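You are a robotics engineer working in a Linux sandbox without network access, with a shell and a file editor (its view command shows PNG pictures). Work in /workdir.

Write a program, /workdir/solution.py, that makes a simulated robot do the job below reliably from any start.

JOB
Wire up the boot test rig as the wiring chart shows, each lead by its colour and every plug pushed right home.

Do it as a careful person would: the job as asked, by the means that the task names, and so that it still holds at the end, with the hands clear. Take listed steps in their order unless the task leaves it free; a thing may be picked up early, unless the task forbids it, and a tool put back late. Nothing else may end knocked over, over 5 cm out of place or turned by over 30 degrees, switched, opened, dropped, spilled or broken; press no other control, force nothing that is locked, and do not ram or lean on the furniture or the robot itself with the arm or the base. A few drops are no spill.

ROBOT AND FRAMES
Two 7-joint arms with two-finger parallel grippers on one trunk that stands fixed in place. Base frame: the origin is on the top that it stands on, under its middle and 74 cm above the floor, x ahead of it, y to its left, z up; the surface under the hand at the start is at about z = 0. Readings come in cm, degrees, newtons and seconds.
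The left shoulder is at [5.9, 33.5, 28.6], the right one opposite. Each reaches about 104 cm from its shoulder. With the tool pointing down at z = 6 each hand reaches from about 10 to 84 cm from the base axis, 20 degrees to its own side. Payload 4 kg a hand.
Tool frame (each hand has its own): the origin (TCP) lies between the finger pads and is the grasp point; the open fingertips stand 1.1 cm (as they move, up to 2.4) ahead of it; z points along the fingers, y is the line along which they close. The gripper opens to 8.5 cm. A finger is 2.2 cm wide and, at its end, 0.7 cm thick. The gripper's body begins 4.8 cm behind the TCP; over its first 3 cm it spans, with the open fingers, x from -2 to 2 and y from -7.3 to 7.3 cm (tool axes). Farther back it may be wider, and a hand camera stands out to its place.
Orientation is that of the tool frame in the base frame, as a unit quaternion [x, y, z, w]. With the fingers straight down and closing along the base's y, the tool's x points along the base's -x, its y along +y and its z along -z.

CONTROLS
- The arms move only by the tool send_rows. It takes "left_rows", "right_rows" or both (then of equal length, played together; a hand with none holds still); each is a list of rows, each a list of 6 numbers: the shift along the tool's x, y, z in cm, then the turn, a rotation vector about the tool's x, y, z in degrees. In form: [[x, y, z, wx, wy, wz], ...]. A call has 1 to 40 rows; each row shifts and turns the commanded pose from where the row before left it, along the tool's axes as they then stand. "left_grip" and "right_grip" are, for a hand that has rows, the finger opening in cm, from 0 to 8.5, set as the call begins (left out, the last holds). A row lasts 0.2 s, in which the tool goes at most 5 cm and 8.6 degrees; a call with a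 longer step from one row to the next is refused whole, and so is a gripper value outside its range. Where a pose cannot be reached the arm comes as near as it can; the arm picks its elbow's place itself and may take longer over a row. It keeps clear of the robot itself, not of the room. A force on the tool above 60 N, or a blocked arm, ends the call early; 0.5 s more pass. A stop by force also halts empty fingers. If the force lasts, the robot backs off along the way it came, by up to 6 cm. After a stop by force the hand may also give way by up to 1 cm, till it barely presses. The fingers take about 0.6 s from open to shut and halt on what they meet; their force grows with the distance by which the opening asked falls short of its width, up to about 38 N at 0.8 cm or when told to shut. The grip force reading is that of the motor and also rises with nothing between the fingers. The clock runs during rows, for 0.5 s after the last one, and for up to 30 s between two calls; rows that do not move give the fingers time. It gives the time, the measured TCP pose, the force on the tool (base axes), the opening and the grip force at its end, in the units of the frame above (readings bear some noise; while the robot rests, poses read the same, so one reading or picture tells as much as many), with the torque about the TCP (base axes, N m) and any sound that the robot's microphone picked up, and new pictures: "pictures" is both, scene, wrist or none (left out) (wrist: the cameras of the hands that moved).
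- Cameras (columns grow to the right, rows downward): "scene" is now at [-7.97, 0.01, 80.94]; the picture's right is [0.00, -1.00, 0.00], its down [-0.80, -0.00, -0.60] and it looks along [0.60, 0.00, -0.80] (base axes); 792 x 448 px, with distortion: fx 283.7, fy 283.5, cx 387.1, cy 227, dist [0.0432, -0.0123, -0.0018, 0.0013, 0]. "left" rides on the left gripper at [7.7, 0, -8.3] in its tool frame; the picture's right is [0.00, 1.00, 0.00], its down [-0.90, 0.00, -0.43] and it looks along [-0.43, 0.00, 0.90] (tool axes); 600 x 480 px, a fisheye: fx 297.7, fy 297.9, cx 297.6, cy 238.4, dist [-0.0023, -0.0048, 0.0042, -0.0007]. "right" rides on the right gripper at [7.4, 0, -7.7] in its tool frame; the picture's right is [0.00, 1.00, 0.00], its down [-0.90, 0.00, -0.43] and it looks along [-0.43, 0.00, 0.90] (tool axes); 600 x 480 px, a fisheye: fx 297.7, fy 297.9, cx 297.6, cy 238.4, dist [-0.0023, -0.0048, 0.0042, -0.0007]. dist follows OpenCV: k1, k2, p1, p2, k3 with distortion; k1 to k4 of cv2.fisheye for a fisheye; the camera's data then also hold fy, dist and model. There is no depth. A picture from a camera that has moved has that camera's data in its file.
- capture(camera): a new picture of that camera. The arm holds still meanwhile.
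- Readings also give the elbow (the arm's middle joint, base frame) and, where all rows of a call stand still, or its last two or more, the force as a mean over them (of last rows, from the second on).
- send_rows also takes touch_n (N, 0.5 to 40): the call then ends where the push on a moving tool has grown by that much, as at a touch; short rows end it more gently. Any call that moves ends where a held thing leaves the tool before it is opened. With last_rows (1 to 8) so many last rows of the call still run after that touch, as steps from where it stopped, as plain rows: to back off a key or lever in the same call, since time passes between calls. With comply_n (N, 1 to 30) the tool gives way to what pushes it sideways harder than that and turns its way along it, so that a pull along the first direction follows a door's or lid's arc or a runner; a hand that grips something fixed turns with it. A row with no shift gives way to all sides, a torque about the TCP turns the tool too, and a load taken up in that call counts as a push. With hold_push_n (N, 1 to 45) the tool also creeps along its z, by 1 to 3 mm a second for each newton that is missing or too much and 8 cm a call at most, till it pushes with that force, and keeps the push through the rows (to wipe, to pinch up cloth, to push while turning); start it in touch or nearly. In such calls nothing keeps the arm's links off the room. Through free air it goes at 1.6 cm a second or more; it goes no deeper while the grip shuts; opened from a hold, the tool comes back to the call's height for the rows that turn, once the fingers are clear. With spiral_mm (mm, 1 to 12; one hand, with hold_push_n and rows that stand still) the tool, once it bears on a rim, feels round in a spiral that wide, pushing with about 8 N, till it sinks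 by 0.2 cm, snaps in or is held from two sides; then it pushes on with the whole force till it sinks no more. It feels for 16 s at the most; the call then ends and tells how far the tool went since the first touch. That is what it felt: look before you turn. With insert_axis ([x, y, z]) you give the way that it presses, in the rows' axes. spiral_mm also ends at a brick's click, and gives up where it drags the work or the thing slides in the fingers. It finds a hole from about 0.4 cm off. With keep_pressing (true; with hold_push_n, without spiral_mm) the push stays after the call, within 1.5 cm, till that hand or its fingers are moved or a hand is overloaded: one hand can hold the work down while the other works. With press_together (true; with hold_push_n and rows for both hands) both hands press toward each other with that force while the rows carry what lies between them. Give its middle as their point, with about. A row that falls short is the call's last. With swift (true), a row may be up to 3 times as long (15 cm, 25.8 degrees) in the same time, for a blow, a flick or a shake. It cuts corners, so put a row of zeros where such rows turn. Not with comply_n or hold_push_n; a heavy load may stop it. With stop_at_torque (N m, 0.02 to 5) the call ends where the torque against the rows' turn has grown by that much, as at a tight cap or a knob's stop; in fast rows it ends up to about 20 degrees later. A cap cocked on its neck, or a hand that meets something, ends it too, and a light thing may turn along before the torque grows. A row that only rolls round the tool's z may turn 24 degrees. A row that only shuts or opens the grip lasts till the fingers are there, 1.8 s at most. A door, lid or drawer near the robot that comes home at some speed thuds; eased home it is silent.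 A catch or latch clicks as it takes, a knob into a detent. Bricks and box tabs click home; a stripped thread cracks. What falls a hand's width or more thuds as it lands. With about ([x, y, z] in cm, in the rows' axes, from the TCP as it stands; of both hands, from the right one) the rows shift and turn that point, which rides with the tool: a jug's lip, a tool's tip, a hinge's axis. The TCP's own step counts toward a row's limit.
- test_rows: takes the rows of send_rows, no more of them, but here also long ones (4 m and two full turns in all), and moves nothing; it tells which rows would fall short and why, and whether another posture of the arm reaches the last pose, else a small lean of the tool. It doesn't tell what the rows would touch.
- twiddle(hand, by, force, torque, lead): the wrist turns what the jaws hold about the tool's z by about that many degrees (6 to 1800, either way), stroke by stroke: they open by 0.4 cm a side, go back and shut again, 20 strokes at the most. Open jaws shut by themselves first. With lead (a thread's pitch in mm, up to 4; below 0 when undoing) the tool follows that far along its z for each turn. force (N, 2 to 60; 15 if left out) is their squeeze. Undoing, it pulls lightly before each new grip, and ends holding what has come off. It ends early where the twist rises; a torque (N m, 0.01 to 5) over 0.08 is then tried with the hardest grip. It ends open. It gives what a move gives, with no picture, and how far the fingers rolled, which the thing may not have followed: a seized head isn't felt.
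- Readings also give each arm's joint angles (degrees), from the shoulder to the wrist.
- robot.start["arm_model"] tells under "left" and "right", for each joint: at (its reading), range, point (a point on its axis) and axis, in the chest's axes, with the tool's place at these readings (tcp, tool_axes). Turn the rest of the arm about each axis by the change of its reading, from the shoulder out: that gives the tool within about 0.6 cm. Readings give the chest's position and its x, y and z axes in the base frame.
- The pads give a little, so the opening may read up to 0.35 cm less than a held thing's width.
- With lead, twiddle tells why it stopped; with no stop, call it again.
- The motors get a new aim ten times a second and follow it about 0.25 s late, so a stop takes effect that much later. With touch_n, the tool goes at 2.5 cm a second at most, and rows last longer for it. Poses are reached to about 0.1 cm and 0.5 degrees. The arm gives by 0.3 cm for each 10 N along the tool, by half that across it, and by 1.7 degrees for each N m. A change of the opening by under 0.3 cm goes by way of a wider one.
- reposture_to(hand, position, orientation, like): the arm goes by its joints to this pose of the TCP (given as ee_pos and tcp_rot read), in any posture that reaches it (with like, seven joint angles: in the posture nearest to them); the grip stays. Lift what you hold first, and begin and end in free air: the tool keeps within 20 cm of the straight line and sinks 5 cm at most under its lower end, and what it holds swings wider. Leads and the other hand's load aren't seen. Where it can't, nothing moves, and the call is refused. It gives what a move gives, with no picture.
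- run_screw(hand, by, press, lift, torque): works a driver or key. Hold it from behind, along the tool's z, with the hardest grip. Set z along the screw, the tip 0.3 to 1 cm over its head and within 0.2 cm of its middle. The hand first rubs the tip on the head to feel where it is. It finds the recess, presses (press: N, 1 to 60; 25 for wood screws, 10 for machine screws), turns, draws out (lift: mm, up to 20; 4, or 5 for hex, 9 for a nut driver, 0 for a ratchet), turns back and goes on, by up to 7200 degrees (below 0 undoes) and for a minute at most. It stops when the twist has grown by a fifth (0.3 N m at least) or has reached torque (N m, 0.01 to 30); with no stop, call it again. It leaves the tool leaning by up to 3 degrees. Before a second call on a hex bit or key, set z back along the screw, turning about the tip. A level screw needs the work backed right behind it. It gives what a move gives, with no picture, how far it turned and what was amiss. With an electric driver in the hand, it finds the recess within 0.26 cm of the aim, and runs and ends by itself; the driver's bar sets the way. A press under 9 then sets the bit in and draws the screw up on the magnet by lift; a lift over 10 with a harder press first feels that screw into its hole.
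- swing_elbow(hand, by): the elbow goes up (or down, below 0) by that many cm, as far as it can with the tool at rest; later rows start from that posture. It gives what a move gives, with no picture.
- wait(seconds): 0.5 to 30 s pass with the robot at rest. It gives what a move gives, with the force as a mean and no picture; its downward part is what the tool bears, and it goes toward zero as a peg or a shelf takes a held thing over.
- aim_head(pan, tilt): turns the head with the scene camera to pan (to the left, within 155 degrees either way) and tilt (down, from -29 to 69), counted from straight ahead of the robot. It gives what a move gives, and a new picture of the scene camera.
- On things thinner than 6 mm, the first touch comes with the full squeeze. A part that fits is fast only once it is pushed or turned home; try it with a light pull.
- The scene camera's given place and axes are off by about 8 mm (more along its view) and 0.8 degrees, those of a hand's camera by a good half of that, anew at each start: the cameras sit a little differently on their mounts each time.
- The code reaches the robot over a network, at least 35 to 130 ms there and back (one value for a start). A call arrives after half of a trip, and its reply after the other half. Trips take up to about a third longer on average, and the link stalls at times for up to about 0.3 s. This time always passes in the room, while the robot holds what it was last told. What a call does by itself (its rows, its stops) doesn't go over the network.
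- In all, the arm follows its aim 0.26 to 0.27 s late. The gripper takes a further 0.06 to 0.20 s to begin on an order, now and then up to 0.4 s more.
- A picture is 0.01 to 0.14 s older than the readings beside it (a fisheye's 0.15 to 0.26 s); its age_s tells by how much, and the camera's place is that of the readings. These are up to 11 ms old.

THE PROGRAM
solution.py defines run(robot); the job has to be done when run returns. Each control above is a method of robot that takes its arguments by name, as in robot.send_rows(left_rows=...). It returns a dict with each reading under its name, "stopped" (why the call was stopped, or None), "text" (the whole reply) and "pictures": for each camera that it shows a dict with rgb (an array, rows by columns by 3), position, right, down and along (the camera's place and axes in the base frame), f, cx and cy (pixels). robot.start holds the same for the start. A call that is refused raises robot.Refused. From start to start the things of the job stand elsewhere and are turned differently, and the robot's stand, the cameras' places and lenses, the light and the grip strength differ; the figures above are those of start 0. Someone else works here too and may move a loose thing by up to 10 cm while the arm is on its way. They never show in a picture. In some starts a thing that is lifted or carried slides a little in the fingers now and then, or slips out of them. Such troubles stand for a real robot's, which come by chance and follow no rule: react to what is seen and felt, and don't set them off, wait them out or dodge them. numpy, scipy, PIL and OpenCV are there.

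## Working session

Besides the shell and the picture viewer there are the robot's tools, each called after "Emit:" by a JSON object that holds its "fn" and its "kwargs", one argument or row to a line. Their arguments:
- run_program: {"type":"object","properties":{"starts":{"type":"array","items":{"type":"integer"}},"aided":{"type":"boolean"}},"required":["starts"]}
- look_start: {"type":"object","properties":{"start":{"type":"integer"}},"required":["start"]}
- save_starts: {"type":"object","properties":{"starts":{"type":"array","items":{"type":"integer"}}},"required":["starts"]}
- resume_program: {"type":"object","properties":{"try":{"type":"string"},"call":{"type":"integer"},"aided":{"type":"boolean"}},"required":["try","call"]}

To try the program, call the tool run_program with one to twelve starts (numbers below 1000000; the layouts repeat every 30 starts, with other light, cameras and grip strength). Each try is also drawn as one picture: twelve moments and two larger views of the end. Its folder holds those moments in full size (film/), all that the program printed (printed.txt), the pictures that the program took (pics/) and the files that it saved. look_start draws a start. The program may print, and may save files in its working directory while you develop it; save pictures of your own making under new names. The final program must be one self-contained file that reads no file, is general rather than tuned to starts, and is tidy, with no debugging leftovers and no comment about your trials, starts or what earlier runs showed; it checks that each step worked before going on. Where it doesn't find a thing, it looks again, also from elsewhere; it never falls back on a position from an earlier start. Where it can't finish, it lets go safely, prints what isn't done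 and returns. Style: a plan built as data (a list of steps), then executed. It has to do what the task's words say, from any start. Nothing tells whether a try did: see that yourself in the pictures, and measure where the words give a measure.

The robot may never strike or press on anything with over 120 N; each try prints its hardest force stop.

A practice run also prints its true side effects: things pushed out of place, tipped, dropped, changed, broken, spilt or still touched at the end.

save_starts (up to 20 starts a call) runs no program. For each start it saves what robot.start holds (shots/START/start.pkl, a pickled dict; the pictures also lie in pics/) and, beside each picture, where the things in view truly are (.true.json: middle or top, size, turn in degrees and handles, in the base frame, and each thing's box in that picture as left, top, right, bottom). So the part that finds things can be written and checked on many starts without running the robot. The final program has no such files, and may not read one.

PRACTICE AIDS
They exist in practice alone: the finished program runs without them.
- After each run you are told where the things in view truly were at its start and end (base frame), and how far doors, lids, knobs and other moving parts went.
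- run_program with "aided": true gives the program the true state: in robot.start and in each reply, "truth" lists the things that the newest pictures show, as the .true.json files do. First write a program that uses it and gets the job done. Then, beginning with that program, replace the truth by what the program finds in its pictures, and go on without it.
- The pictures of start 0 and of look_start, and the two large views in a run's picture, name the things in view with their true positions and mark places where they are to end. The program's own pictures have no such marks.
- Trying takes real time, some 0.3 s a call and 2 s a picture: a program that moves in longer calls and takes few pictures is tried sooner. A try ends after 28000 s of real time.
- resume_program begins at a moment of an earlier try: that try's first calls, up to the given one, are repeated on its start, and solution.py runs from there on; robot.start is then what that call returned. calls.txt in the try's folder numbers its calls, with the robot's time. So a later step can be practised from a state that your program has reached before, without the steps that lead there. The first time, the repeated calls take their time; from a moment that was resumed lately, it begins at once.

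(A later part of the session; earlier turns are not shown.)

Emit:
{"fn": "run_program", "kwargs": {
  "starts": [300,301,302,303,304,305,306,307,308,309,310,311]
}}

```text
start 300: the program ran to its end; ended at 356 s after 209 calls; force stops 0; side effects: none; picture: runs/049_start300/film.png
truly, at the start (base frame, cm): black lead middle [27.0, 26.0, 0.2]; black banana plug middle [36.0, 32.7, 0.6], turned -77.0 degrees; black banana plug middle [37.9, 23.9, 0.6], turned -77.0 degrees; red lead middle [28.9, 8.7, 0.2]; red banana plug middle [39.1, 13.1, 0.6], turned -90.0 degrees; red banana plug middle [39.0, 4.1, 0.6], turned -90.0 degrees; blue lead middle [24.3, -8.4, 0.2]; blue slim usb plug middle [33.2, -2.3, 0.4], turned -81.0 degrees; blue wide usb plug middle [34.8, -11.2, 0.5], turned -81.0 degrees; white lead middle [27.9, -21.7, 0.2]; white slim usb plug middle [37.7, -17.5, 0.4], turned -92.0 degrees; white wide usb plug middle [37.5, -26.5, 0.5], turned -92.0 degrees
truly, at the end (base frame, cm): black lead middle [34.7, 13.4, 2.8]; black banana plug middle [44.0, 21.9, 5.0], turned -90.0 degrees; black banana plug middle [44.0, 5.0, 5.0], turned -90.0 degrees; red lead middle [34.7, 8.8, 2.7]; red banana plug middle [44.0, 17.1, 5.0], turned -90.0 degrees; red banana plug middle [44.0, 0.5, 5.0], turned -90.0 degrees; blue lead middle [34.2, -11.1, 3.1]; blue slim usb plug middle [43.5, -5.5, 5.1], turned -90.0 degrees; blue wide usb plug middle [43.6, -16.6, 5.1], turned -90.0 degrees; white lead middle [34.3, -27.5, 3.0]; white slim usb plug middle [43.5, -21.4, 5.0], turned -90.0 degrees; white wide usb plug middle [43.6, -33.5, 5.1], turned -90.0 degrees
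All eight plugs are home.

start 301: the program ran to its end; ended at 429 s after 241 calls; force stops 0; side effects: none; picture: runs/049_start301/film.png
truly, at the start (base frame, cm): black lead middle [23.2, 22.0, 0.2]; black banana plug middle [29.0, 31.5, 0.6], turned -55.0 degrees; black banana plug middle [34.2, 24.1, 0.6], turned -55.0 degrees; red lead middle [28.5, 9.6, 0.2]; red banana plug middle [39.6, 8.4, 0.6], turned -120.0 degrees; red banana plug middle [35.1, 0.6, 0.6], turned -120.0 degrees; blue lead middle [27.5, -9.2, 0.2]; blue slim usb plug middle [38.2, -8.8, 0.4], turned -113.0 degrees; blue wide usb plug middle [34.8, -17.1, 0.5], turned -113.0 degrees; white lead middle [20.7, -32.7, 0.2]; white slim usb plug middle [26.6, -23.8, 0.4], turned -59.0 degrees; white wide usb plug middle [31.5, -31.4, 0.5], turned -59.0 degrees
truly, at the end (base frame, cm): black lead middle [34.7, 13.3, 2.8]; black banana plug middle [44.0, 21.9, 5.0], turned -90.0 degrees; black banana plug middle [44.0, 5.0, 5.0], turned -90.0 degrees; red lead middle [34.7, 8.9, 2.6]; red banana plug middle [44.0, 17.1, 5.0], turned -90.0 degrees; red banana plug middle [44.0, 0.5, 5.0], turned -90.0 degrees; blue lead middle [34.2, -11.1, 3.1]; blue slim usb plug middle [43.5, -5.5, 5.0], turned -90.0 degrees; blue wide usb plug middle [43.6, -16.6, 5.1], turned -90.0 degrees; white lead middle [34.3, -27.5, 3.1]; white slim usb plug middle [43.5, -21.4, 5.0], turned -90.0 degrees; white wide usb plug middle [43.6, -33.5, 5.1], turned -90.0 degrees
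Plug white into meter IN: its plug lay out of reach
All eight plugs are home.

start 302: the program ran to its end; ended at 533 s after 284 calls; force stops 0; side effects: none; picture: runs/049_start302/film.png
truly, at the start (base frame, cm): black lead middle [19.5, 21.3, 0.2]; black banana plug middle [30.1, 24.9, 0.6], turned -95.0 degrees; black banana plug middle [29.2, 15.9, 0.6], turned -96.0 degrees; red lead middle [14.3, 7.1, 0.2]; red banana plug middle [25.1, 10.0, 0.6], turned -98.0 degrees; red banana plug middle [23.8, 1.1, 0.6], turned -98.0 degrees; blue lead middle [11.7, -11.0, 0.2]; blue slim usb plug middle [21.1, -6.0, 0.4], turned -87.0 degrees; blue wide usb plug middle [21.7, -15.0, 0.5], turned -87.0 degrees; white lead middle [19.0, -32.3, 0.2]; white slim usb plug middle [27.4, -25.6, 0.4], turned -76.0 degrees; white wide usb plug middle [29.6, -34.3, 0.5], turned -76.0 degrees
truly, at the end (base frame, cm): black lead middle [24.7, 8.4, 2.8]; black banana plug middle [34.0, 16.9, 5.0], turned -90.0 degrees; black banana plug middle [34.0, 0.0, 5.0], turned -90.0 degrees; red lead middle [24.7, 3.7, 2.7]; red banana plug middle [34.0, 12.1, 5.0], turned -90.0 degrees; red banana plug middle [34.0, -4.5, 5.0], turned -90.0 degrees; blue lead middle [24.2, -16.1, 3.2]; blue slim usb plug middle [33.5, -10.5, 5.1], turned -90.0 degrees; blue wide usb plug middle [33.6, -21.6, 5.1], turned -90.0 degrees; white lead middle [24.3, -32.5, 3.1]; white slim usb plug middle [33.5, -26.4, 5.1], turned -90.0 degrees; white wide usb plug middle [33.6, -38.5, 5.1], turned -90.0 degrees
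Plug black into supply -: its plug lay out of reach
Plug white into charger 5V: its plug lay out of reach
Plug white into meter IN: its plug lay out of reach
All eight plugs are home.

start 303: the program ran to its end; ended at 445 s after 253 calls; force stops 0; side effects: none; picture: runs/049_start303/film.png
truly, at the start (base frame, cm): black lead middle [24.9, 21.5, 0.2]; black banana plug middle [34.4, 27.2, 0.6], turned -83.0 degrees; black banana plug middle [35.5, 18.3, 0.6], turned -83.0 degrees; red lead middle [27.9, 7.2, 0.2]; red banana plug middle [37.4, 13.0, 0.6], turned -82.0 degrees; red banana plug middle [38.5, 4.0, 0.6], turned -82.0 degrees; blue lead middle [30.5, -14.4, 0.2]; blue slim usb plug middle [39.5, -8.5, 0.4], turned -82.0 degrees; blue wide usb plug middle [40.9, -17.4, 0.5], turned -82.0 degrees; white lead middle [19.1, -34.8, 0.2]; white slim usb plug middle [24.6, -25.6, 0.4], turned -56.0 degrees; white wide usb plug middle [29.8, -33.0, 0.5], turned -56.0 degrees
truly, at the end (base frame, cm): black lead middle [34.7, 13.4, 2.8]; black banana plug middle [44.0, 21.9, 5.0], turned -90.0 degrees; black banana plug middle [44.0, 5.0, 5.0], turned -90.0 degrees; red lead middle [34.7, 8.9, 2.7]; red banana plug middle [44.0, 17.1, 5.0], turned -90.0 degrees; red banana plug middle [44.0, 0.5, 5.0], turned -90.0 degrees; blue lead middle [34.2, -11.1, 3.0]; blue slim usb plug middle [43.5, -5.5, 5.0], turned -90.0 degrees; blue wide usb plug middle [43.6, -16.6, 5.1], turned -90.0 degrees; white lead middle [34.3, -27.1, 3.0]; white slim usb plug middle [43.5, -21.4, 5.0], turned -91.0 degrees; white wide usb plug middle [43.6, -33.5, 5.1], turned -90.0 degrees
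Plug white into meter IN: its plug lay out of reach
Plug white into charger 5V: its plug lay out of reach
All eight plugs are home.

start 304: the program ran to its end; ended at 354 s after 206 calls; force stops 0; side effects: none; picture: runs/049_start304/film.png
truly, at the start (base frame, cm): black lead middle [29.1, 29.1, 0.2]; black banana plug middle [40.0, 26.8, 0.6], turned -126.0 degrees; black banana plug middle [34.7, 19.5, 0.6], turned -126.0 degrees; red lead middle [30.0, 10.2, 0.2]; red banana plug middle [41.1, 10.5, 0.6], turned -112.0 degrees; red banana plug middle [37.7, 2.1, 0.6], turned -112.0 degrees; blue lead middle [26.1, -4.4, 0.2]; blue slim usb plug middle [36.6, -2.4, 0.4], turned -104.0 degrees; blue wide usb plug middle [34.5, -11.1, 0.5], turned -104.0 degrees; white lead middle [25.6, -27.8, 0.2]; white slim usb plug middle [36.1, -25.7, 0.4], turned -104.0 degrees; white wide usb plug middle [34.1, -34.5, 0.5], turned -104.0 degrees
truly, at the end (base frame, cm): black lead middle [34.7, 13.4, 2.8]; black banana plug middle [44.0, 21.9, 5.0], turned -90.0 degrees; black banana plug middle [44.0, 5.0, 5.0], turned -90.0 degrees; red lead middle [34.7, 8.7, 2.7]; red banana plug middle [44.0, 17.1, 5.0], turned -90.0 degrees; red banana plug middle [44.0, 0.5, 5.0], turned -90.0 degrees; blue lead middle [34.2, -11.1, 3.2]; blue slim usb plug middle [43.5, -5.5, 5.1], turned -90.0 degrees; blue wide usb plug middle [43.6, -16.6, 5.1], turned -90.0 degrees; white lead middle [34.2, -27.5, 3.2]; white slim usb plug middle [43.5, -21.4, 5.0], turned -90.0 degrees; white wide usb plug middle [43.6, -33.5, 5.1], turned -90.0 degrees
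All eight plugs are home.

start 305: the program ran to its end; ended at 383 s after 219 calls; force stops 0; side effects: none; picture: runs/049_start305/film.png
truly, at the start (base frame, cm): black lead middle [21.9, 26.3, 0.2]; black banana plug middle [31.4, 32.2, 0.6], turned -82.0 degrees; black banana plug middle [32.6, 23.3, 0.6], turned -82.0 degrees; red lead middle [27.3, 5.3, 0.2]; red banana plug middle [38.0, 5.7, 0.6], turned -107.0 degrees; red banana plug middle [35.3, -2.9, 0.6], turned -107.0 degrees; blue lead middle [19.7, -9.8, 0.2]; blue slim usb plug middle [26.5, -1.4, 0.4], turned -64.0 degrees; blue wide usb plug middle [30.5, -9.5, 0.5], turned -64.0 degrees; white lead middle [28.6, -34.7, 0.2]; white slim usb plug middle [38.2, -30.0, 0.4], turned -89.0 degrees; white wide usb plug middle [38.6, -39.0, 0.5], turned -89.0 degrees
truly, at the end (base frame, cm): black lead middle [34.7, 13.3, 2.8]; black banana plug middle [44.0, 21.9, 5.0], turned -90.0 degrees; black banana plug middle [44.0, 5.0, 5.0], turned -90.0 degrees; red lead middle [34.8, 9.4, 2.6]; red banana plug middle [44.0, 17.1, 5.0], turned -90.0 degrees; red banana plug middle [44.0, 0.5, 5.0], turned -90.0 degrees; blue lead middle [34.3, -11.1, 2.9]; blue slim usb plug middle [43.5, -5.5, 5.0], turned -90.0 degrees; blue wide usb plug middle [43.6, -16.6, 5.1], turned -90.0 degrees; white lead middle [34.3, -27.5, 2.8]; white slim usb plug middle [43.5, -21.4, 5.0], turned -90.0 degrees; white wide usb plug middle [43.6, -33.5, 5.0], turned -90.0 degrees
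All eight plugs are home.

start 306: the program ran to its end; ended at 539 s after 291 calls; force stops 0; side effects: none; picture: runs/049_start306/film.png
truly, at the start (base frame, cm): black lead middle [24.2, 26.0, 0.2]; black banana plug middle [34.1, 31.1, 0.6], turned -87.0 degrees; black banana plug middle [34.6, 22.1, 0.6], turned -87.0 degrees; red lead middle [21.8, 9.6, 0.2]; red banana plug middle [32.6, 12.4, 0.6], turned -99.0 degrees; red banana plug middle [31.2, 3.5, 0.6], turned -99.0 degrees; blue lead middle [20.6, -18.4, 0.2]; blue slim usb plug middle [26.2, -9.3, 0.4], turned -57.0 degrees; blue wide usb plug middle [31.3, -16.7, 0.5], turned -57.0 degrees; white lead middle [18.6, -32.8, 0.2]; white slim usb plug middle [28.9, -30.1, 0.4], turned -100.0 degrees; white wide usb plug middle [27.4, -39.0, 0.5], turned -100.0 degrees
truly, at the end (base frame, cm): black lead middle [29.8, 8.4, 2.7]; black banana plug middle [39.0, 16.9, 5.0], turned -90.0 degrees; black banana plug middle [39.0, 0.0, 5.0], turned -90.0 degrees; red lead middle [29.7, 3.8, 2.6]; red banana plug middle [39.0, 12.1, 5.0], turned -90.0 degrees; red banana plug middle [39.0, -4.5, 5.0], turned -90.0 degrees; blue lead middle [29.2, -16.0, 3.0]; blue slim usb plug middle [38.5, -10.5, 5.1], turned -90.0 degrees; blue wide usb plug middle [38.6, -21.6, 5.1], turned -90.0 degrees; white lead middle [29.3, -32.4, 3.0]; white slim usb plug middle [38.5, -26.4, 5.0], turned -89.0 degrees; white wide usb plug middle [38.6, -38.5, 5.1], turned -90.0 degrees
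Plug red into supply +: its plug didn't snap in
Plug white into meter IN: its plug lay out of reach
Plug white into charger 5V: its plug lay out of reach
All eight plugs are home.

start 307: the program ran to its end; ended at 451 s after 255 calls; force stops 0; side effects: none; picture: runs/049_start307/film.png
truly, at the start (base frame, cm): black lead middle [23.4, 20.9, 0.2]; black banana plug middle [34.3, 23.0, 0.6], turned -103.0 degrees; black banana plug middle [32.2, 14.2, 0.6], turned -103.0 degrees; red lead middle [23.4, -7.2, 0.2]; red banana plug middle [32.1, -0.4, 0.6], turned -76.0 degrees; red banana plug middle [34.4, -9.1, 0.6], turned -76.0 degrees; blue lead middle [14.1, -8.3, 0.3]; blue slim usb plug middle [24.1, -4.4, 0.5], turned -92.0 degrees; blue wide usb plug middle [23.6, -13.4, 0.5], turned -94.0 degrees; white lead middle [21.7, -36.2, 0.2]; white slim usb plug middle [27.5, -27.2, 0.4], turned -57.0 degrees; white wide usb plug middle [32.4, -34.7, 0.5], turned -57.0 degrees
truly, at the end (base frame, cm): black lead middle [29.7, 8.4, 2.7]; black banana plug middle [39.0, 16.9, 5.0], turned -90.0 degrees; black banana plug middle [39.0, 0.0, 5.0], turned -90.0 degrees; red lead middle [29.8, 3.9, 2.5]; red banana plug middle [39.0, 12.1, 5.0], turned -90.0 degrees; red banana plug middle [39.0, -4.5, 5.0], turned -90.0 degrees; blue lead middle [29.2, -16.1, 3.0]; blue slim usb plug middle [38.5, -10.5, 5.1], turned -90.0 degrees; blue wide usb plug middle [38.6, -21.6, 5.1], turned -90.0 degrees; white lead middle [29.3, -32.6, 2.9]; white slim usb plug middle [38.5, -26.4, 5.1], turned -90.0 degrees; white wide usb plug middle [38.6, -38.5, 5.0], turned -90.0 degrees
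Plug white into meter IN: its plug lay out of reach
Plug blue into tester USB: the fingers couldn't get at its plug
All eight plugs are home.

start 308: the program ran to its end; ended at 438 s after 237 calls; force stops 0; side effects: none; picture: runs/049_start308/film.png
truly, at the start (base frame, cm): black lead middle [12.0, 18.0, 0.2]; black banana plug middle [22.5, 21.9, 0.6], turned -93.0 degrees; black banana plug middle [21.9, 12.9, 0.6], turned -93.0 degrees; red lead middle [19.6, -5.9, 0.2]; red banana plug middle [28.9, 0.3, 0.6], turned -80.0 degrees; red banana plug middle [30.5, -8.5, 0.6], turned -80.0 degrees; blue lead middle [25.2, -16.6, 0.2]; blue slim usb plug middle [35.9, -17.7, 0.4], turned -121.0 degrees; blue wide usb plug middle [31.4, -25.5, 0.5], turned -121.0 degrees; white lead middle [20.4, -32.1, 0.2]; white slim usb plug middle [31.1, -32.3, 0.4], turned -116.0 degrees; white wide usb plug middle [27.2, -40.4, 0.5], turned -116.0 degrees
truly, at the end (base frame, cm): black lead middle [29.7, 8.3, 2.8]; black banana plug middle [39.0, 16.9, 5.0], turned -90.0 degrees; black banana plug middle [39.0, 0.0, 5.0], turned -90.0 degrees; red lead middle [29.7, 3.9, 2.6]; red banana plug middle [39.0, 12.1, 5.0], turned -90.0 degrees; red banana plug middle [39.0, -4.5, 5.0], turned -90.0 degrees; blue lead middle [29.2, -16.1, 3.0]; blue slim usb plug middle [38.5, -10.5, 5.0], turned -90.0 degrees; blue wide usb plug middle [38.6, -21.6, 5.1], turned -90.0 degrees; white lead middle [29.3, -32.3, 2.9]; white slim usb plug middle [38.5, -26.5, 5.0], turned -89.0 degrees; white wide usb plug middle [38.6, -38.5, 5.1], turned -90.0 degrees
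Plug white into charger 5V: its plug lay out of reach
All eight plugs are home.

start 309: the program ran to its end; ended at 388 s after 218 calls; force stops 0; side effects: none; picture: runs/049_start309/film.png
truly, at the start (base frame, cm): black lead middle [24.4, 20.1, 0.2]; black banana plug middle [35.4, 22.0, 0.6], turned -105.0 degrees; black banana plug middle [33.2, 13.2, 0.6], turned -105.0 degrees; red lead middle [16.2, 6.7, 0.2]; red banana plug middle [24.9, 13.7, 0.6], turned -75.0 degrees; red banana plug middle [27.2, 5.0, 0.6], turned -75.0 degrees; blue lead middle [20.0, -4.3, 0.2]; blue slim usb plug middle [30.6, -5.7, 0.4], turned -123.0 degrees; blue wide usb plug middle [25.8, -13.4, 0.5], turned -123.0 degrees; white lead middle [18.1, -25.2, 0.2]; white slim usb plug middle [26.8, -19.0, 0.4], turned -79.0 degrees; white wide usb plug middle [28.6, -27.8, 0.5], turned -79.0 degrees
truly, at the end (base frame, cm): black lead middle [29.7, 18.5, 2.7]; black banana plug middle [39.0, 26.9, 5.0], turned -90.0 degrees; black banana plug middle [39.0, 10.0, 5.0], turned -90.0 degrees; red lead middle [29.7, 13.9, 2.8]; red banana plug middle [39.0, 22.1, 5.0], turned -90.0 degrees; red banana plug middle [39.0, 5.5, 5.0], turned -90.0 degrees; blue lead middle [29.2, -6.1, 3.1]; blue slim usb plug middle [38.5, -0.5, 5.0], turned -90.0 degrees; blue wide usb plug middle [38.6, -11.6, 5.1], turned -90.0 degrees; white lead middle [29.3, -22.5, 3.1]; white slim usb plug middle [38.5, -16.4, 5.0], turned -90.0 degrees; white wide usb plug middle [38.6, -28.5, 5.1], turned -90.0 degrees
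All eight plugs are home.

start 310: the program ran to its end; ended at 549 s after 294 calls; force stops 0; side effects: none; picture: runs/049_start310/film.png
truly, at the start (base frame, cm): black lead middle [21.0, 36.8, 0.2]; black banana plug middle [31.7, 40.2, 0.6], turned -96.0 degrees; black banana plug middle [30.7, 31.3, 0.6], turned -96.0 degrees; red lead middle [15.0, 12.6, 0.3]; red banana plug middle [23.1, 20.6, 0.6], turned -69.0 degrees; red banana plug middle [26.0, 12.2, 0.6], turned -68.0 degrees; blue lead middle [17.0, 4.4, 0.3]; blue slim usb plug middle [27.8, 5.2, 0.4], turned -108.0 degrees; blue wide usb plug middle [24.6, -3.2, 0.5], turned -112.0 degrees; white lead middle [16.0, -16.5, 0.2]; white slim usb plug middle [26.6, -18.3, 0.4], turned -125.0 degrees; white wide usb plug middle [21.5, -25.8, 0.5], turned -125.0 degrees
truly, at the end (base frame, cm): black lead middle [24.8, 23.3, 2.5]; black banana plug middle [34.0, 31.9, 5.0], turned -90.0 degrees; black banana plug middle [34.0, 15.0, 5.0], turned -90.0 degrees; red lead middle [24.9, 17.5, 2.8]; red banana plug middle [34.0, 27.1, 5.0], turned -90.0 degrees; red banana plug middle [34.0, 10.5, 5.0], turned -90.0 degrees; blue lead middle [26.3, 3.1, 4.0]; blue slim usb plug middle [33.5, 4.5, 5.0], turned -90.0 degrees; blue wide usb plug middle [33.6, -6.6, 5.1], turned -90.0 degrees; white lead middle [24.3, -17.5, 3.0]; white slim usb plug middle [33.5, -11.4, 5.0], turned -90.0 degrees; white wide usb plug middle [33.6, -23.5, 5.1], turned -90.0 degrees
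Plug black into supply -: its plug lay out of reach
Plug blue into tester USB: its plug lay out of reach
Plug white into charger 5V: its plug lay out of reach
All eight plugs are home.

start 311: the program ran to its end; ended at 492 s after 262 calls; force stops 0; side effects: none; picture: runs/049_start311/film.png
truly, at the start (base frame, cm): black lead middle [26.2, 13.5, 0.2]; black banana plug middle [32.4, 22.2, 0.6], turned -55.0 degrees; black banana plug middle [37.6, 14.9, 0.6], turned -55.0 degrees; red lead middle [24.3, 0.1, 0.2]; red banana plug middle [30.8, 9.1, 0.6], turned -59.0 degrees; red banana plug middle [35.4, 1.4, 0.6], turned -59.0 degrees; blue lead middle [24.1, -17.5, 0.2]; blue slim usb plug middle [34.4, -14.4, 0.4], turned -98.0 degrees; blue wide usb plug middle [33.2, -23.3, 0.5], turned -98.0 degrees; white lead middle [23.1, -39.7, 0.2]; white slim usb plug middle [28.5, -30.4, 0.4], turned -55.0 degrees; white wide usb plug middle [33.7, -37.7, 0.5], turned -55.0 degrees
truly, at the end (base frame, cm): black lead middle [34.8, 8.9, 2.7]; black banana plug middle [44.0, 16.9, 5.0], turned -90.0 degrees; black banana plug middle [44.0, 0.0, 5.0], turned -90.0 degrees; red lead middle [34.8, 3.3, 2.7]; red banana plug middle [44.0, 12.1, 5.0], turned -90.0 degrees; red banana plug middle [44.0, -4.5, 5.0], turned -90.0 degrees; blue lead middle [34.2, -16.0, 3.0]; blue slim usb plug middle [43.5, -10.5, 5.0], turned -91.0 degrees; blue wide usb plug middle [43.6, -21.6, 5.1], turned -90.0 degrees; white lead middle [34.3, -32.5, 3.0]; white slim usb plug middle [43.5, -26.4, 5.0], turned -90.0 degrees; white wide usb plug middle [43.6, -38.5, 5.1], turned -90.0 degrees
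Plug red into supply +: the fingers couldn't get at its plug
Plug white into meter IN: its plug lay out of reach
All eight plugs are home.
```

```bash
cd /workdir && md5sum solution.py tmp/final_v4.py && wc -l solution.py && ls
```

```text
5883ad0689018f518cfda3a9496e6671  solution.py
5883ad0689018f518cfda3a9496e6671  tmp/final_v4.py
1227 solution.py
build.sh
lib0.py
main.py
pics
runs
shots
solution.py
src
src_bak_1919
src_bak_v1
src_bak_v2
src_bak_v3
src_bak_v4
start0
tmp
```

```bash
cd /workdir && sed -n 1,330p solution.py
```

```text
"""Wires the boot test rig as its chart shows.

The head camera finds the rig roughly. Each hand camera then pictures the sockets from several
sides, which gives the rig's exact place and the camera's true seat on its mount. Each plug is
found on the bench by its colour and shape, gripped from above, pushed into its socket until it
snaps, tugged lightly and let go. Last, all plugs are looked over and any that isn't home is redone.

Lengths are in cm, angles in degrees, forces in newtons. A pose is a place and a rotation matrix in
the base frame. A plug's own frame lies in the middle of its body's front face, x along the pin.
"""
from collections import Counter, namedtuple
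from itertools import combinations, islice, permutations, product

import cv2
import numpy as np
from scipy.ndimage import map_coordinates
from scipy.optimize import least_squares
from scipy.spatial.transform import Rotation

# ------------------------------------------------------------------------------------------------
# The equipment. The rig's frame lies on the bench under the tester's + socket, x into the boxes.

Shape = namedtuple('Shape', 'length width height corner pin')
SHAPES = {
    'banana': Shape(length=2.7, width=1.2, height=1.2, corner=0.6, pin=1.6),
    'wide': Shape(length=2.68, width=1.6, height=0.9, corner=0.2, pin=0.9),
    'slim': Shape(length=2.65, width=1.3, height=0.8, corner=0.2, pin=0.7),
}
SLEEVE_LENGTH, SLEEVE_WIDTH, CABLE_WIDTH = 0.85, 0.6, 0.4

Box = namedtuple('Box', 'right left height depth paint')
BOXES = {
    'supply': Box(12.6, 25.2, 10.9, 10.0, (200, 195, 175)),
    'tester': Box(-9.3, 7.3, 8.0, 10.0, (75, 80, 90)),
    'meter': Box(-24.3, -14.6, 9.2, 7.0, (160, 130, 30)),
    'charger': Box(-37.8, -30.0, 8.0, 8.8, (150, 152, 145)),
}
Socket = namedtuple('Socket', 'box y kind ring')
RED_RING, BLACK_RING = (170, 45, 40), (41, 41, 44)
SOCKETS = {
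    'supply -': Socket('supply', 21.4, 'banana', BLACK_RING),
    'supply +': Socket('supply', 16.6, 'banana', RED_RING),
    'tester -': Socket('tester', 4.5, 'banana', BLACK_RING),
    'tester +': Socket('tester', 0.0, 'banana', RED_RING),
    'tester USB': Socket('tester', -6.0, 'slim', None),
    'meter OUT': Socket('meter', -17.1, 'wide', None),
    'meter IN': Socket('meter', -21.9, 'slim', None),
    'charger 5V': Socket('charger', -34.0, 'wide', None),
}
SOCKET_HEIGHT = 5.0
BENCH_LEFT, BENCH_RIGHT = 55.0, -65.0  # a wall rises from the right edge

# The wiring chart: each lead's colour and the sockets that it joins, the left one first.
CHART = {
    'black': ('supply -', 'tester -'),
    'red': ('supply +', 'tester +'),
    'blue': ('tester USB', 'meter OUT'),
    'white': ('meter IN', 'charger 5V'),
}
LEAD_OF = {name: colour for colour, names in CHART.items() for name in names}

AHEAD, LEFT, UP = np.eye(3)


class Setback(Exception):
    """A step didn't work out."""


class PoorHold(Setback):
    """The fingers closed, but not squarely on what they were meant to hold."""


# ------------------------------------------------------------------------------------------------
# Poses and cameras

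class Pose:
    def __init__(self, place=(0, 0, 0), turn=None):
        self.place = np.array(place, float)
        self.turn = np.eye(3) if turn is None else np.array(turn, float)

    def __matmul__(self, other):
        return Pose(self.apply(other.place), self.turn @ other.turn)

    def apply(self, points):
        return np.asarray(points, float) @ self.turn.T + self.place

    def inverse(self):
        return Pose(-self.turn.T @ self.place, self.turn.T)

    def shifted(self, by):
        return Pose(self.place + by, self.turn)

    def toward(self, other, part):
        swing = Rotation.from_matrix(self.turn.T @ other.turn).as_rotvec()
        return Pose(self.place + part * (other.place - self.place),
                    self.turn @ Rotation.from_rotvec(part * swing).as_matrix())

    def distance(self, other):
        return float(np.linalg.norm(self.place - other.place))

    def angle(self, other):
        return float(np.degrees(Rotation.from_matrix(self.turn.T @ other.turn).magnitude()))

    @property
    def yaw(self):
        return float(np.degrees(np.arctan2(self.turn[1, 0], self.turn[0, 0])))


def turned(yaw=0.0, rise=0.0, roll=0.0):
    """The rotation that turns x to the left by yaw, lifts it by rise and rolls about it."""
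    return Rotation.from_euler('ZYX', [yaw, -rise, roll], degrees=True).as_matrix()


def fingers_down(yaw=0.0, lean=0.0, roll=0.0):
    """A tool orientation: fingers down, their tips ahead of the wrist by the angle lean."""
    return turned(yaw, lean, roll) @ np.diag([-1.0, 1.0, -1.0])


def nudge(values):
    """The pose for three shifts and a rotation vector."""
    return Pose(values[:3], Rotation.from_rotvec(values[3:], degrees=True).as_matrix())


class View:
    """A picture with its camera; mount is the camera's true pose relative to the stated one."""

    def __init__(self, picture, mount=None):
        self.picture = picture
        self.rgb = picture['rgb']
        axes = np.array([picture['right'], picture['down'], picture['along']], float).T
        self.stated = Pose(picture['position'], Rotation.from_matrix(axes).as_matrix())
        self.camera = self.stated @ (mount or Pose())
        self.focal = np.array([picture['f'], picture.get('fy', picture['f'])], float)
        self.middle = np.array([picture['cx'], picture['cy']], float)
        self.dist = np.array(picture['dist'], float)
        self.fisheye = picture['model'] == 'fisheye'

    def project(self, points, camera=None):
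        x, y, z = np.moveaxis((camera or self.camera).inverse().apply(points), -1, 0)
        k = self.dist
        if self.fisheye:
            radius = np.hypot(x, y) + 1e-9
            t = np.minimum(np.arctan2(radius, z), 1.5)
            t2 = t * t
            gain = t * (1 + t2 * (k[0] + t2 * (k[1] + t2 * (k[2] + t2 * k[3])))) / radius
            flat = x * gain, y * gain
        else:
            x, y = x / np.maximum(z, 1e-3), y / np.maximum(z, 1e-3)
            r2 = np.minimum(x * x + y * y, 3.0)
            gain = 1 + r2 * (k[0] + r2 * (k[1] + r2 * k[4]))
            flat = (x * gain + 2 * k[2] * x * y + k[3] * (r2 + 2 * x * x),
                    y * gain + 2 * k[3] * x * y + k[2] * (r2 + 2 * y * y))
        return np.stack(flat, -1) * self.focal + self.middle

    def shows(self, pixels, margin=0):
        """Which pixels lie in the picture, and for a fisheye within its lit circle."""
        rows, columns = self.rgb.shape[:2]
        inside = np.all((pixels >= margin) & (pixels <= [columns - 1 - margin, rows - 1 - margin]), -1)
        if self.fisheye:
            inside &= np.linalg.norm(pixels - self.middle, axis=-1) < 1.06 * self.focal[0] - margin
        return inside

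    def sample(self, pixels, image=None):
        pixels = pixels.astype(np.float32)
        image = self.rgb if image is None else image
        return cv2.remap(image, pixels[..., 0], pixels[..., 1], cv2.INTER_LINEAR).astype(np.float32)


def grid(corner, across, down, columns, rows):
    return (np.asarray(corner, float) + np.arange(columns)[None, :, None] * across
            + np.arange(rows)[:, None, None] * down)


# ------------------------------------------------------------------------------------------------
# Finding the rig

def rough_rig(view):
    """The rig's pose to a cm or two, by the tester's green board and the meter's yellow top."""
    step, far, left = 0.25, 75.0, 40.0
    marks = [  # height, colour test, extent in x and in y
        (8.3, lambda r, g, b: g - np.maximum(r, b) > 0.18 * g + 3, (2.6, 7.7), (-5.8, 3.7)),
        (9.1, lambda r, g, b: np.minimum(r, g) - b > 0.35 * g + 3, (0.0, 7.0), (-24.3, -14.6)),
    ]
    spots = grid((11, 7, 0), -LEFT * step, -AHEAD * step, 140, 52)
    scores = []
    for height, test, xs, ys in marks:
        pixels = view.project(grid((far, left, height), -LEFT * step, -AHEAD * step, 400, 240))
        found = test(*np.moveaxis(view.sample(pixels), -1, 0)).astype(np.float32)
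        outside = np.maximum.reduce([xs[0] - spots[..., 0], spots[..., 0] - xs[1],
                                     ys[0] - spots[..., 1], spots[..., 1] - ys[1]])
        rim = (outside > 0) & (outside < 2) & (spots[..., 0] > xs[0])
        kernel = (outside <= 0) / np.sum(outside <= 0) - 0.5 * rim / rim.sum()
        scores.append(cv2.matchTemplate(found, kernel.astype(np.float32), cv2.TM_CCORR))
    row, column = np.unravel_index(np.argmax(sum(scores)), scores[0].shape)
    if min(score[row, column] for score in scores) < 0.3:
        return None
    return Pose((far - 11 - row * step, left - 7 - column * step, 0))


def socket_spot(name):
    return np.array([0, SOCKETS[name].y, SOCKET_HEIGHT])


def socket_template(name, step):
    """A socket as seen square on: a dark hole in a metal rim, on a ring or the box's paint."""
    socket = SOCKETS[name]
    half = np.round(np.array([1.2, 1.2] if socket.ring else [0.64, 1.0]) / step).astype(int)
    z, y = np.mgrid[-half[0]:half[0] + 1, -half[1]:half[1] + 1] * step
    if socket.ring:
        outside = np.hypot(y, z) - 0.24
        layers = [(0.76, socket.ring)]
    else:
        width, height = (0.63, 0.26) if socket.kind == 'wide' else (0.46, 0.16)
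        outside = np.maximum(abs(y) - width, abs(z) - height)
        layers = []
    image = np.zeros(y.shape + (3,)) + BOXES[socket.box].paint
    for reach, paint in layers + [(0.08, (120, 120, 120)), (0.0, (30, 30, 35))]:
        cover = np.clip(0.5 - (outside - reach) / step, 0, 1)[..., None]
        image += cover * (paint - image)
    return cv2.GaussianBlur(image.astype(np.float32), (0, 0), 0.05 / step)


def socket_scores(view, rig, name, step, reach):
    """How well a socket matches at each shift across the rig's face, up to reach either way."""
    template = socket_template(name, step)
    rows, columns = np.array(template.shape[:2]) + 2 * round(reach / step)
    corner = socket_spot(name) + step * (LEFT * (columns - 1) + UP * (rows - 1)) / 2
    patch = view.sample(view.project(rig.apply(grid(corner, -LEFT * step, -UP * step, columns, rows))))
    return cv2.matchTemplate(patch, template, cv2.TM_CCOEFF_NORMED)


def peak(scores, step):
    """The best score and its shift across the face, finer than a step; no score at the map's edge."""
    row, column = np.unravel_index(np.argmax(scores), scores.shape)
    middle = len(scores) // 2
    if max(abs(row - middle), abs(column - middle)) >= middle:
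        return 0.0, np.zeros(3)
    shift = np.zeros(3)
    for axis, index, (a, b, c) in ((UP, row, scores[row - 1:row + 2, column]),
                                   (LEFT, column, scores[row, column - 1:column + 2])):
        shift -= axis * step * (index - middle + 0.5 * (a - c) / min(a - 2 * b + c, -1e-6))
    return float(scores[row, column]), shift


def sockets_in(view, rig):
    spots = {name: rig.apply(socket_spot(name)) for name in SOCKETS}
    sight = {name: spot - view.camera.place for name, spot in spots.items()}
    return [name for name in SOCKETS if view.shows(view.project(spots[name]), 12)
            and sight[name] @ rig.turn[:, 0] > 0.45 * np.linalg.norm(sight[name])]


def line_up(view, rig):
    """The rig, shifted to where its row of sockets best fits this one picture."""
    names = sockets_in(view, rig)
    best, pose = 0.0, rig
    for depth in np.arange(-3.6, 3.7, 0.6) if names else ():
        trial = rig @ Pose(depth * AHEAD)
        maps = [socket_scores(view, trial, name, 0.1, 4.0) for name in names]
        score, shift = peak(sum(cv2.GaussianBlur(np.maximum(m, 0) ** 3, (0, 0), 1.5) for m in maps), 0.1)
        if score > best:
            best, pose = score, trial @ Pose(shift)
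    return pose


def sight_sockets(view, rig, reach):
    """The pixels of the sockets that show clearly near where they are expected."""
    found = {}
    for name in sockets_in(view, rig):
        score, shift = peak(socket_scores(view, rig, name, 0.04, reach), 0.04)
        if score > 0.8:
            found[name] = view.project(rig.apply(socket_spot(name) + shift))
    return found


def adjust(sightings, rough):
    """Fits the rig's pose and the hand cameras' mounts to sightings (side, view, {socket: pixel}).

    Returns them with the number of sightings that agree, per side.
    """
    spread = np.array([3, 3, 0.1, 0.01, 0.01, 2] + [1, 1, 1, 0.7, 0.7, 0.7] * 2)

    def unpack(values):
        return rough @ nudge(values[:6]), {'left': nudge(values[6:12]), 'right': nudge(values[12:])}

    def misses(values):
        rig, mounts = unpack(values)
        return [(side, view.project(rig.apply([socket_spot(name) for name in found]), view.stated @ mounts[side])
                 - list(found.values())) for side, view, found in sightings if found]

    def residuals(values):
        return np.concatenate([miss.ravel() / 0.3 for _, miss in misses(values)] + [values / spread])

    values = np.zeros(18)
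    for loss, scale in (('soft_l1', 3.0), ('cauchy', 2.0)):
        values = least_squares(residuals, values, loss=loss, f_scale=scale).x
    agreeing = {'left': 0, 'right': 0}
    for side, miss in misses(values):
        agreeing[side] += int(np.sum(np.linalg.norm(miss, axis=1) < 1.0))
    return *unpack(values), agreeing


def calibrate(pictures, rough):
    """The rig's pose and the cameras' mounts from pictures (side, picture) of the sockets."""
    views = [(side, View(picture)) for side, picture in pictures]
    rig, mounts, _ = adjust([(side, view, sight_sockets(view, line_up(view, rough), 0.6))
                             for side, view in views], rough)
    views = [(side, View(picture, mounts[side])) for side, picture in pictures]
    return adjust([(side, view, sight_sockets(view, rig, 0.4)) for side, view in views], rough)


# ------------------------------------------------------------------------------------------------
# Finding the plugs

Plug = namedtuple('Plug', 'kind pose score')
Mark = namedtuple('Mark', 'map spots cover weight')


def rod(front, back, width, height, corner):
    """The corners of a bar along x with rounded edges."""
    angles = np.radians(np.arange(11.25, 360, 22.5))
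    ring = np.stack([np.cos(angles), np.sin(angles)], -1)
    ring = np.sign(ring) * (np.array([width, height]) / 2 - corner) + ring * corner
    return np.array([(x, y, z) for x in (front, back) for y, z in ring])


def plug_parts(kind):
    """A plug's body, its sleeve, its first bit of cable, and the room that its pin takes."""
    shape = SHAPES[kind]
    sleeve_end = -shape.length - SLEEVE_LENGTH
    return [rod(0, -shape.length, shape.width, shape.height, shape.corner),
```

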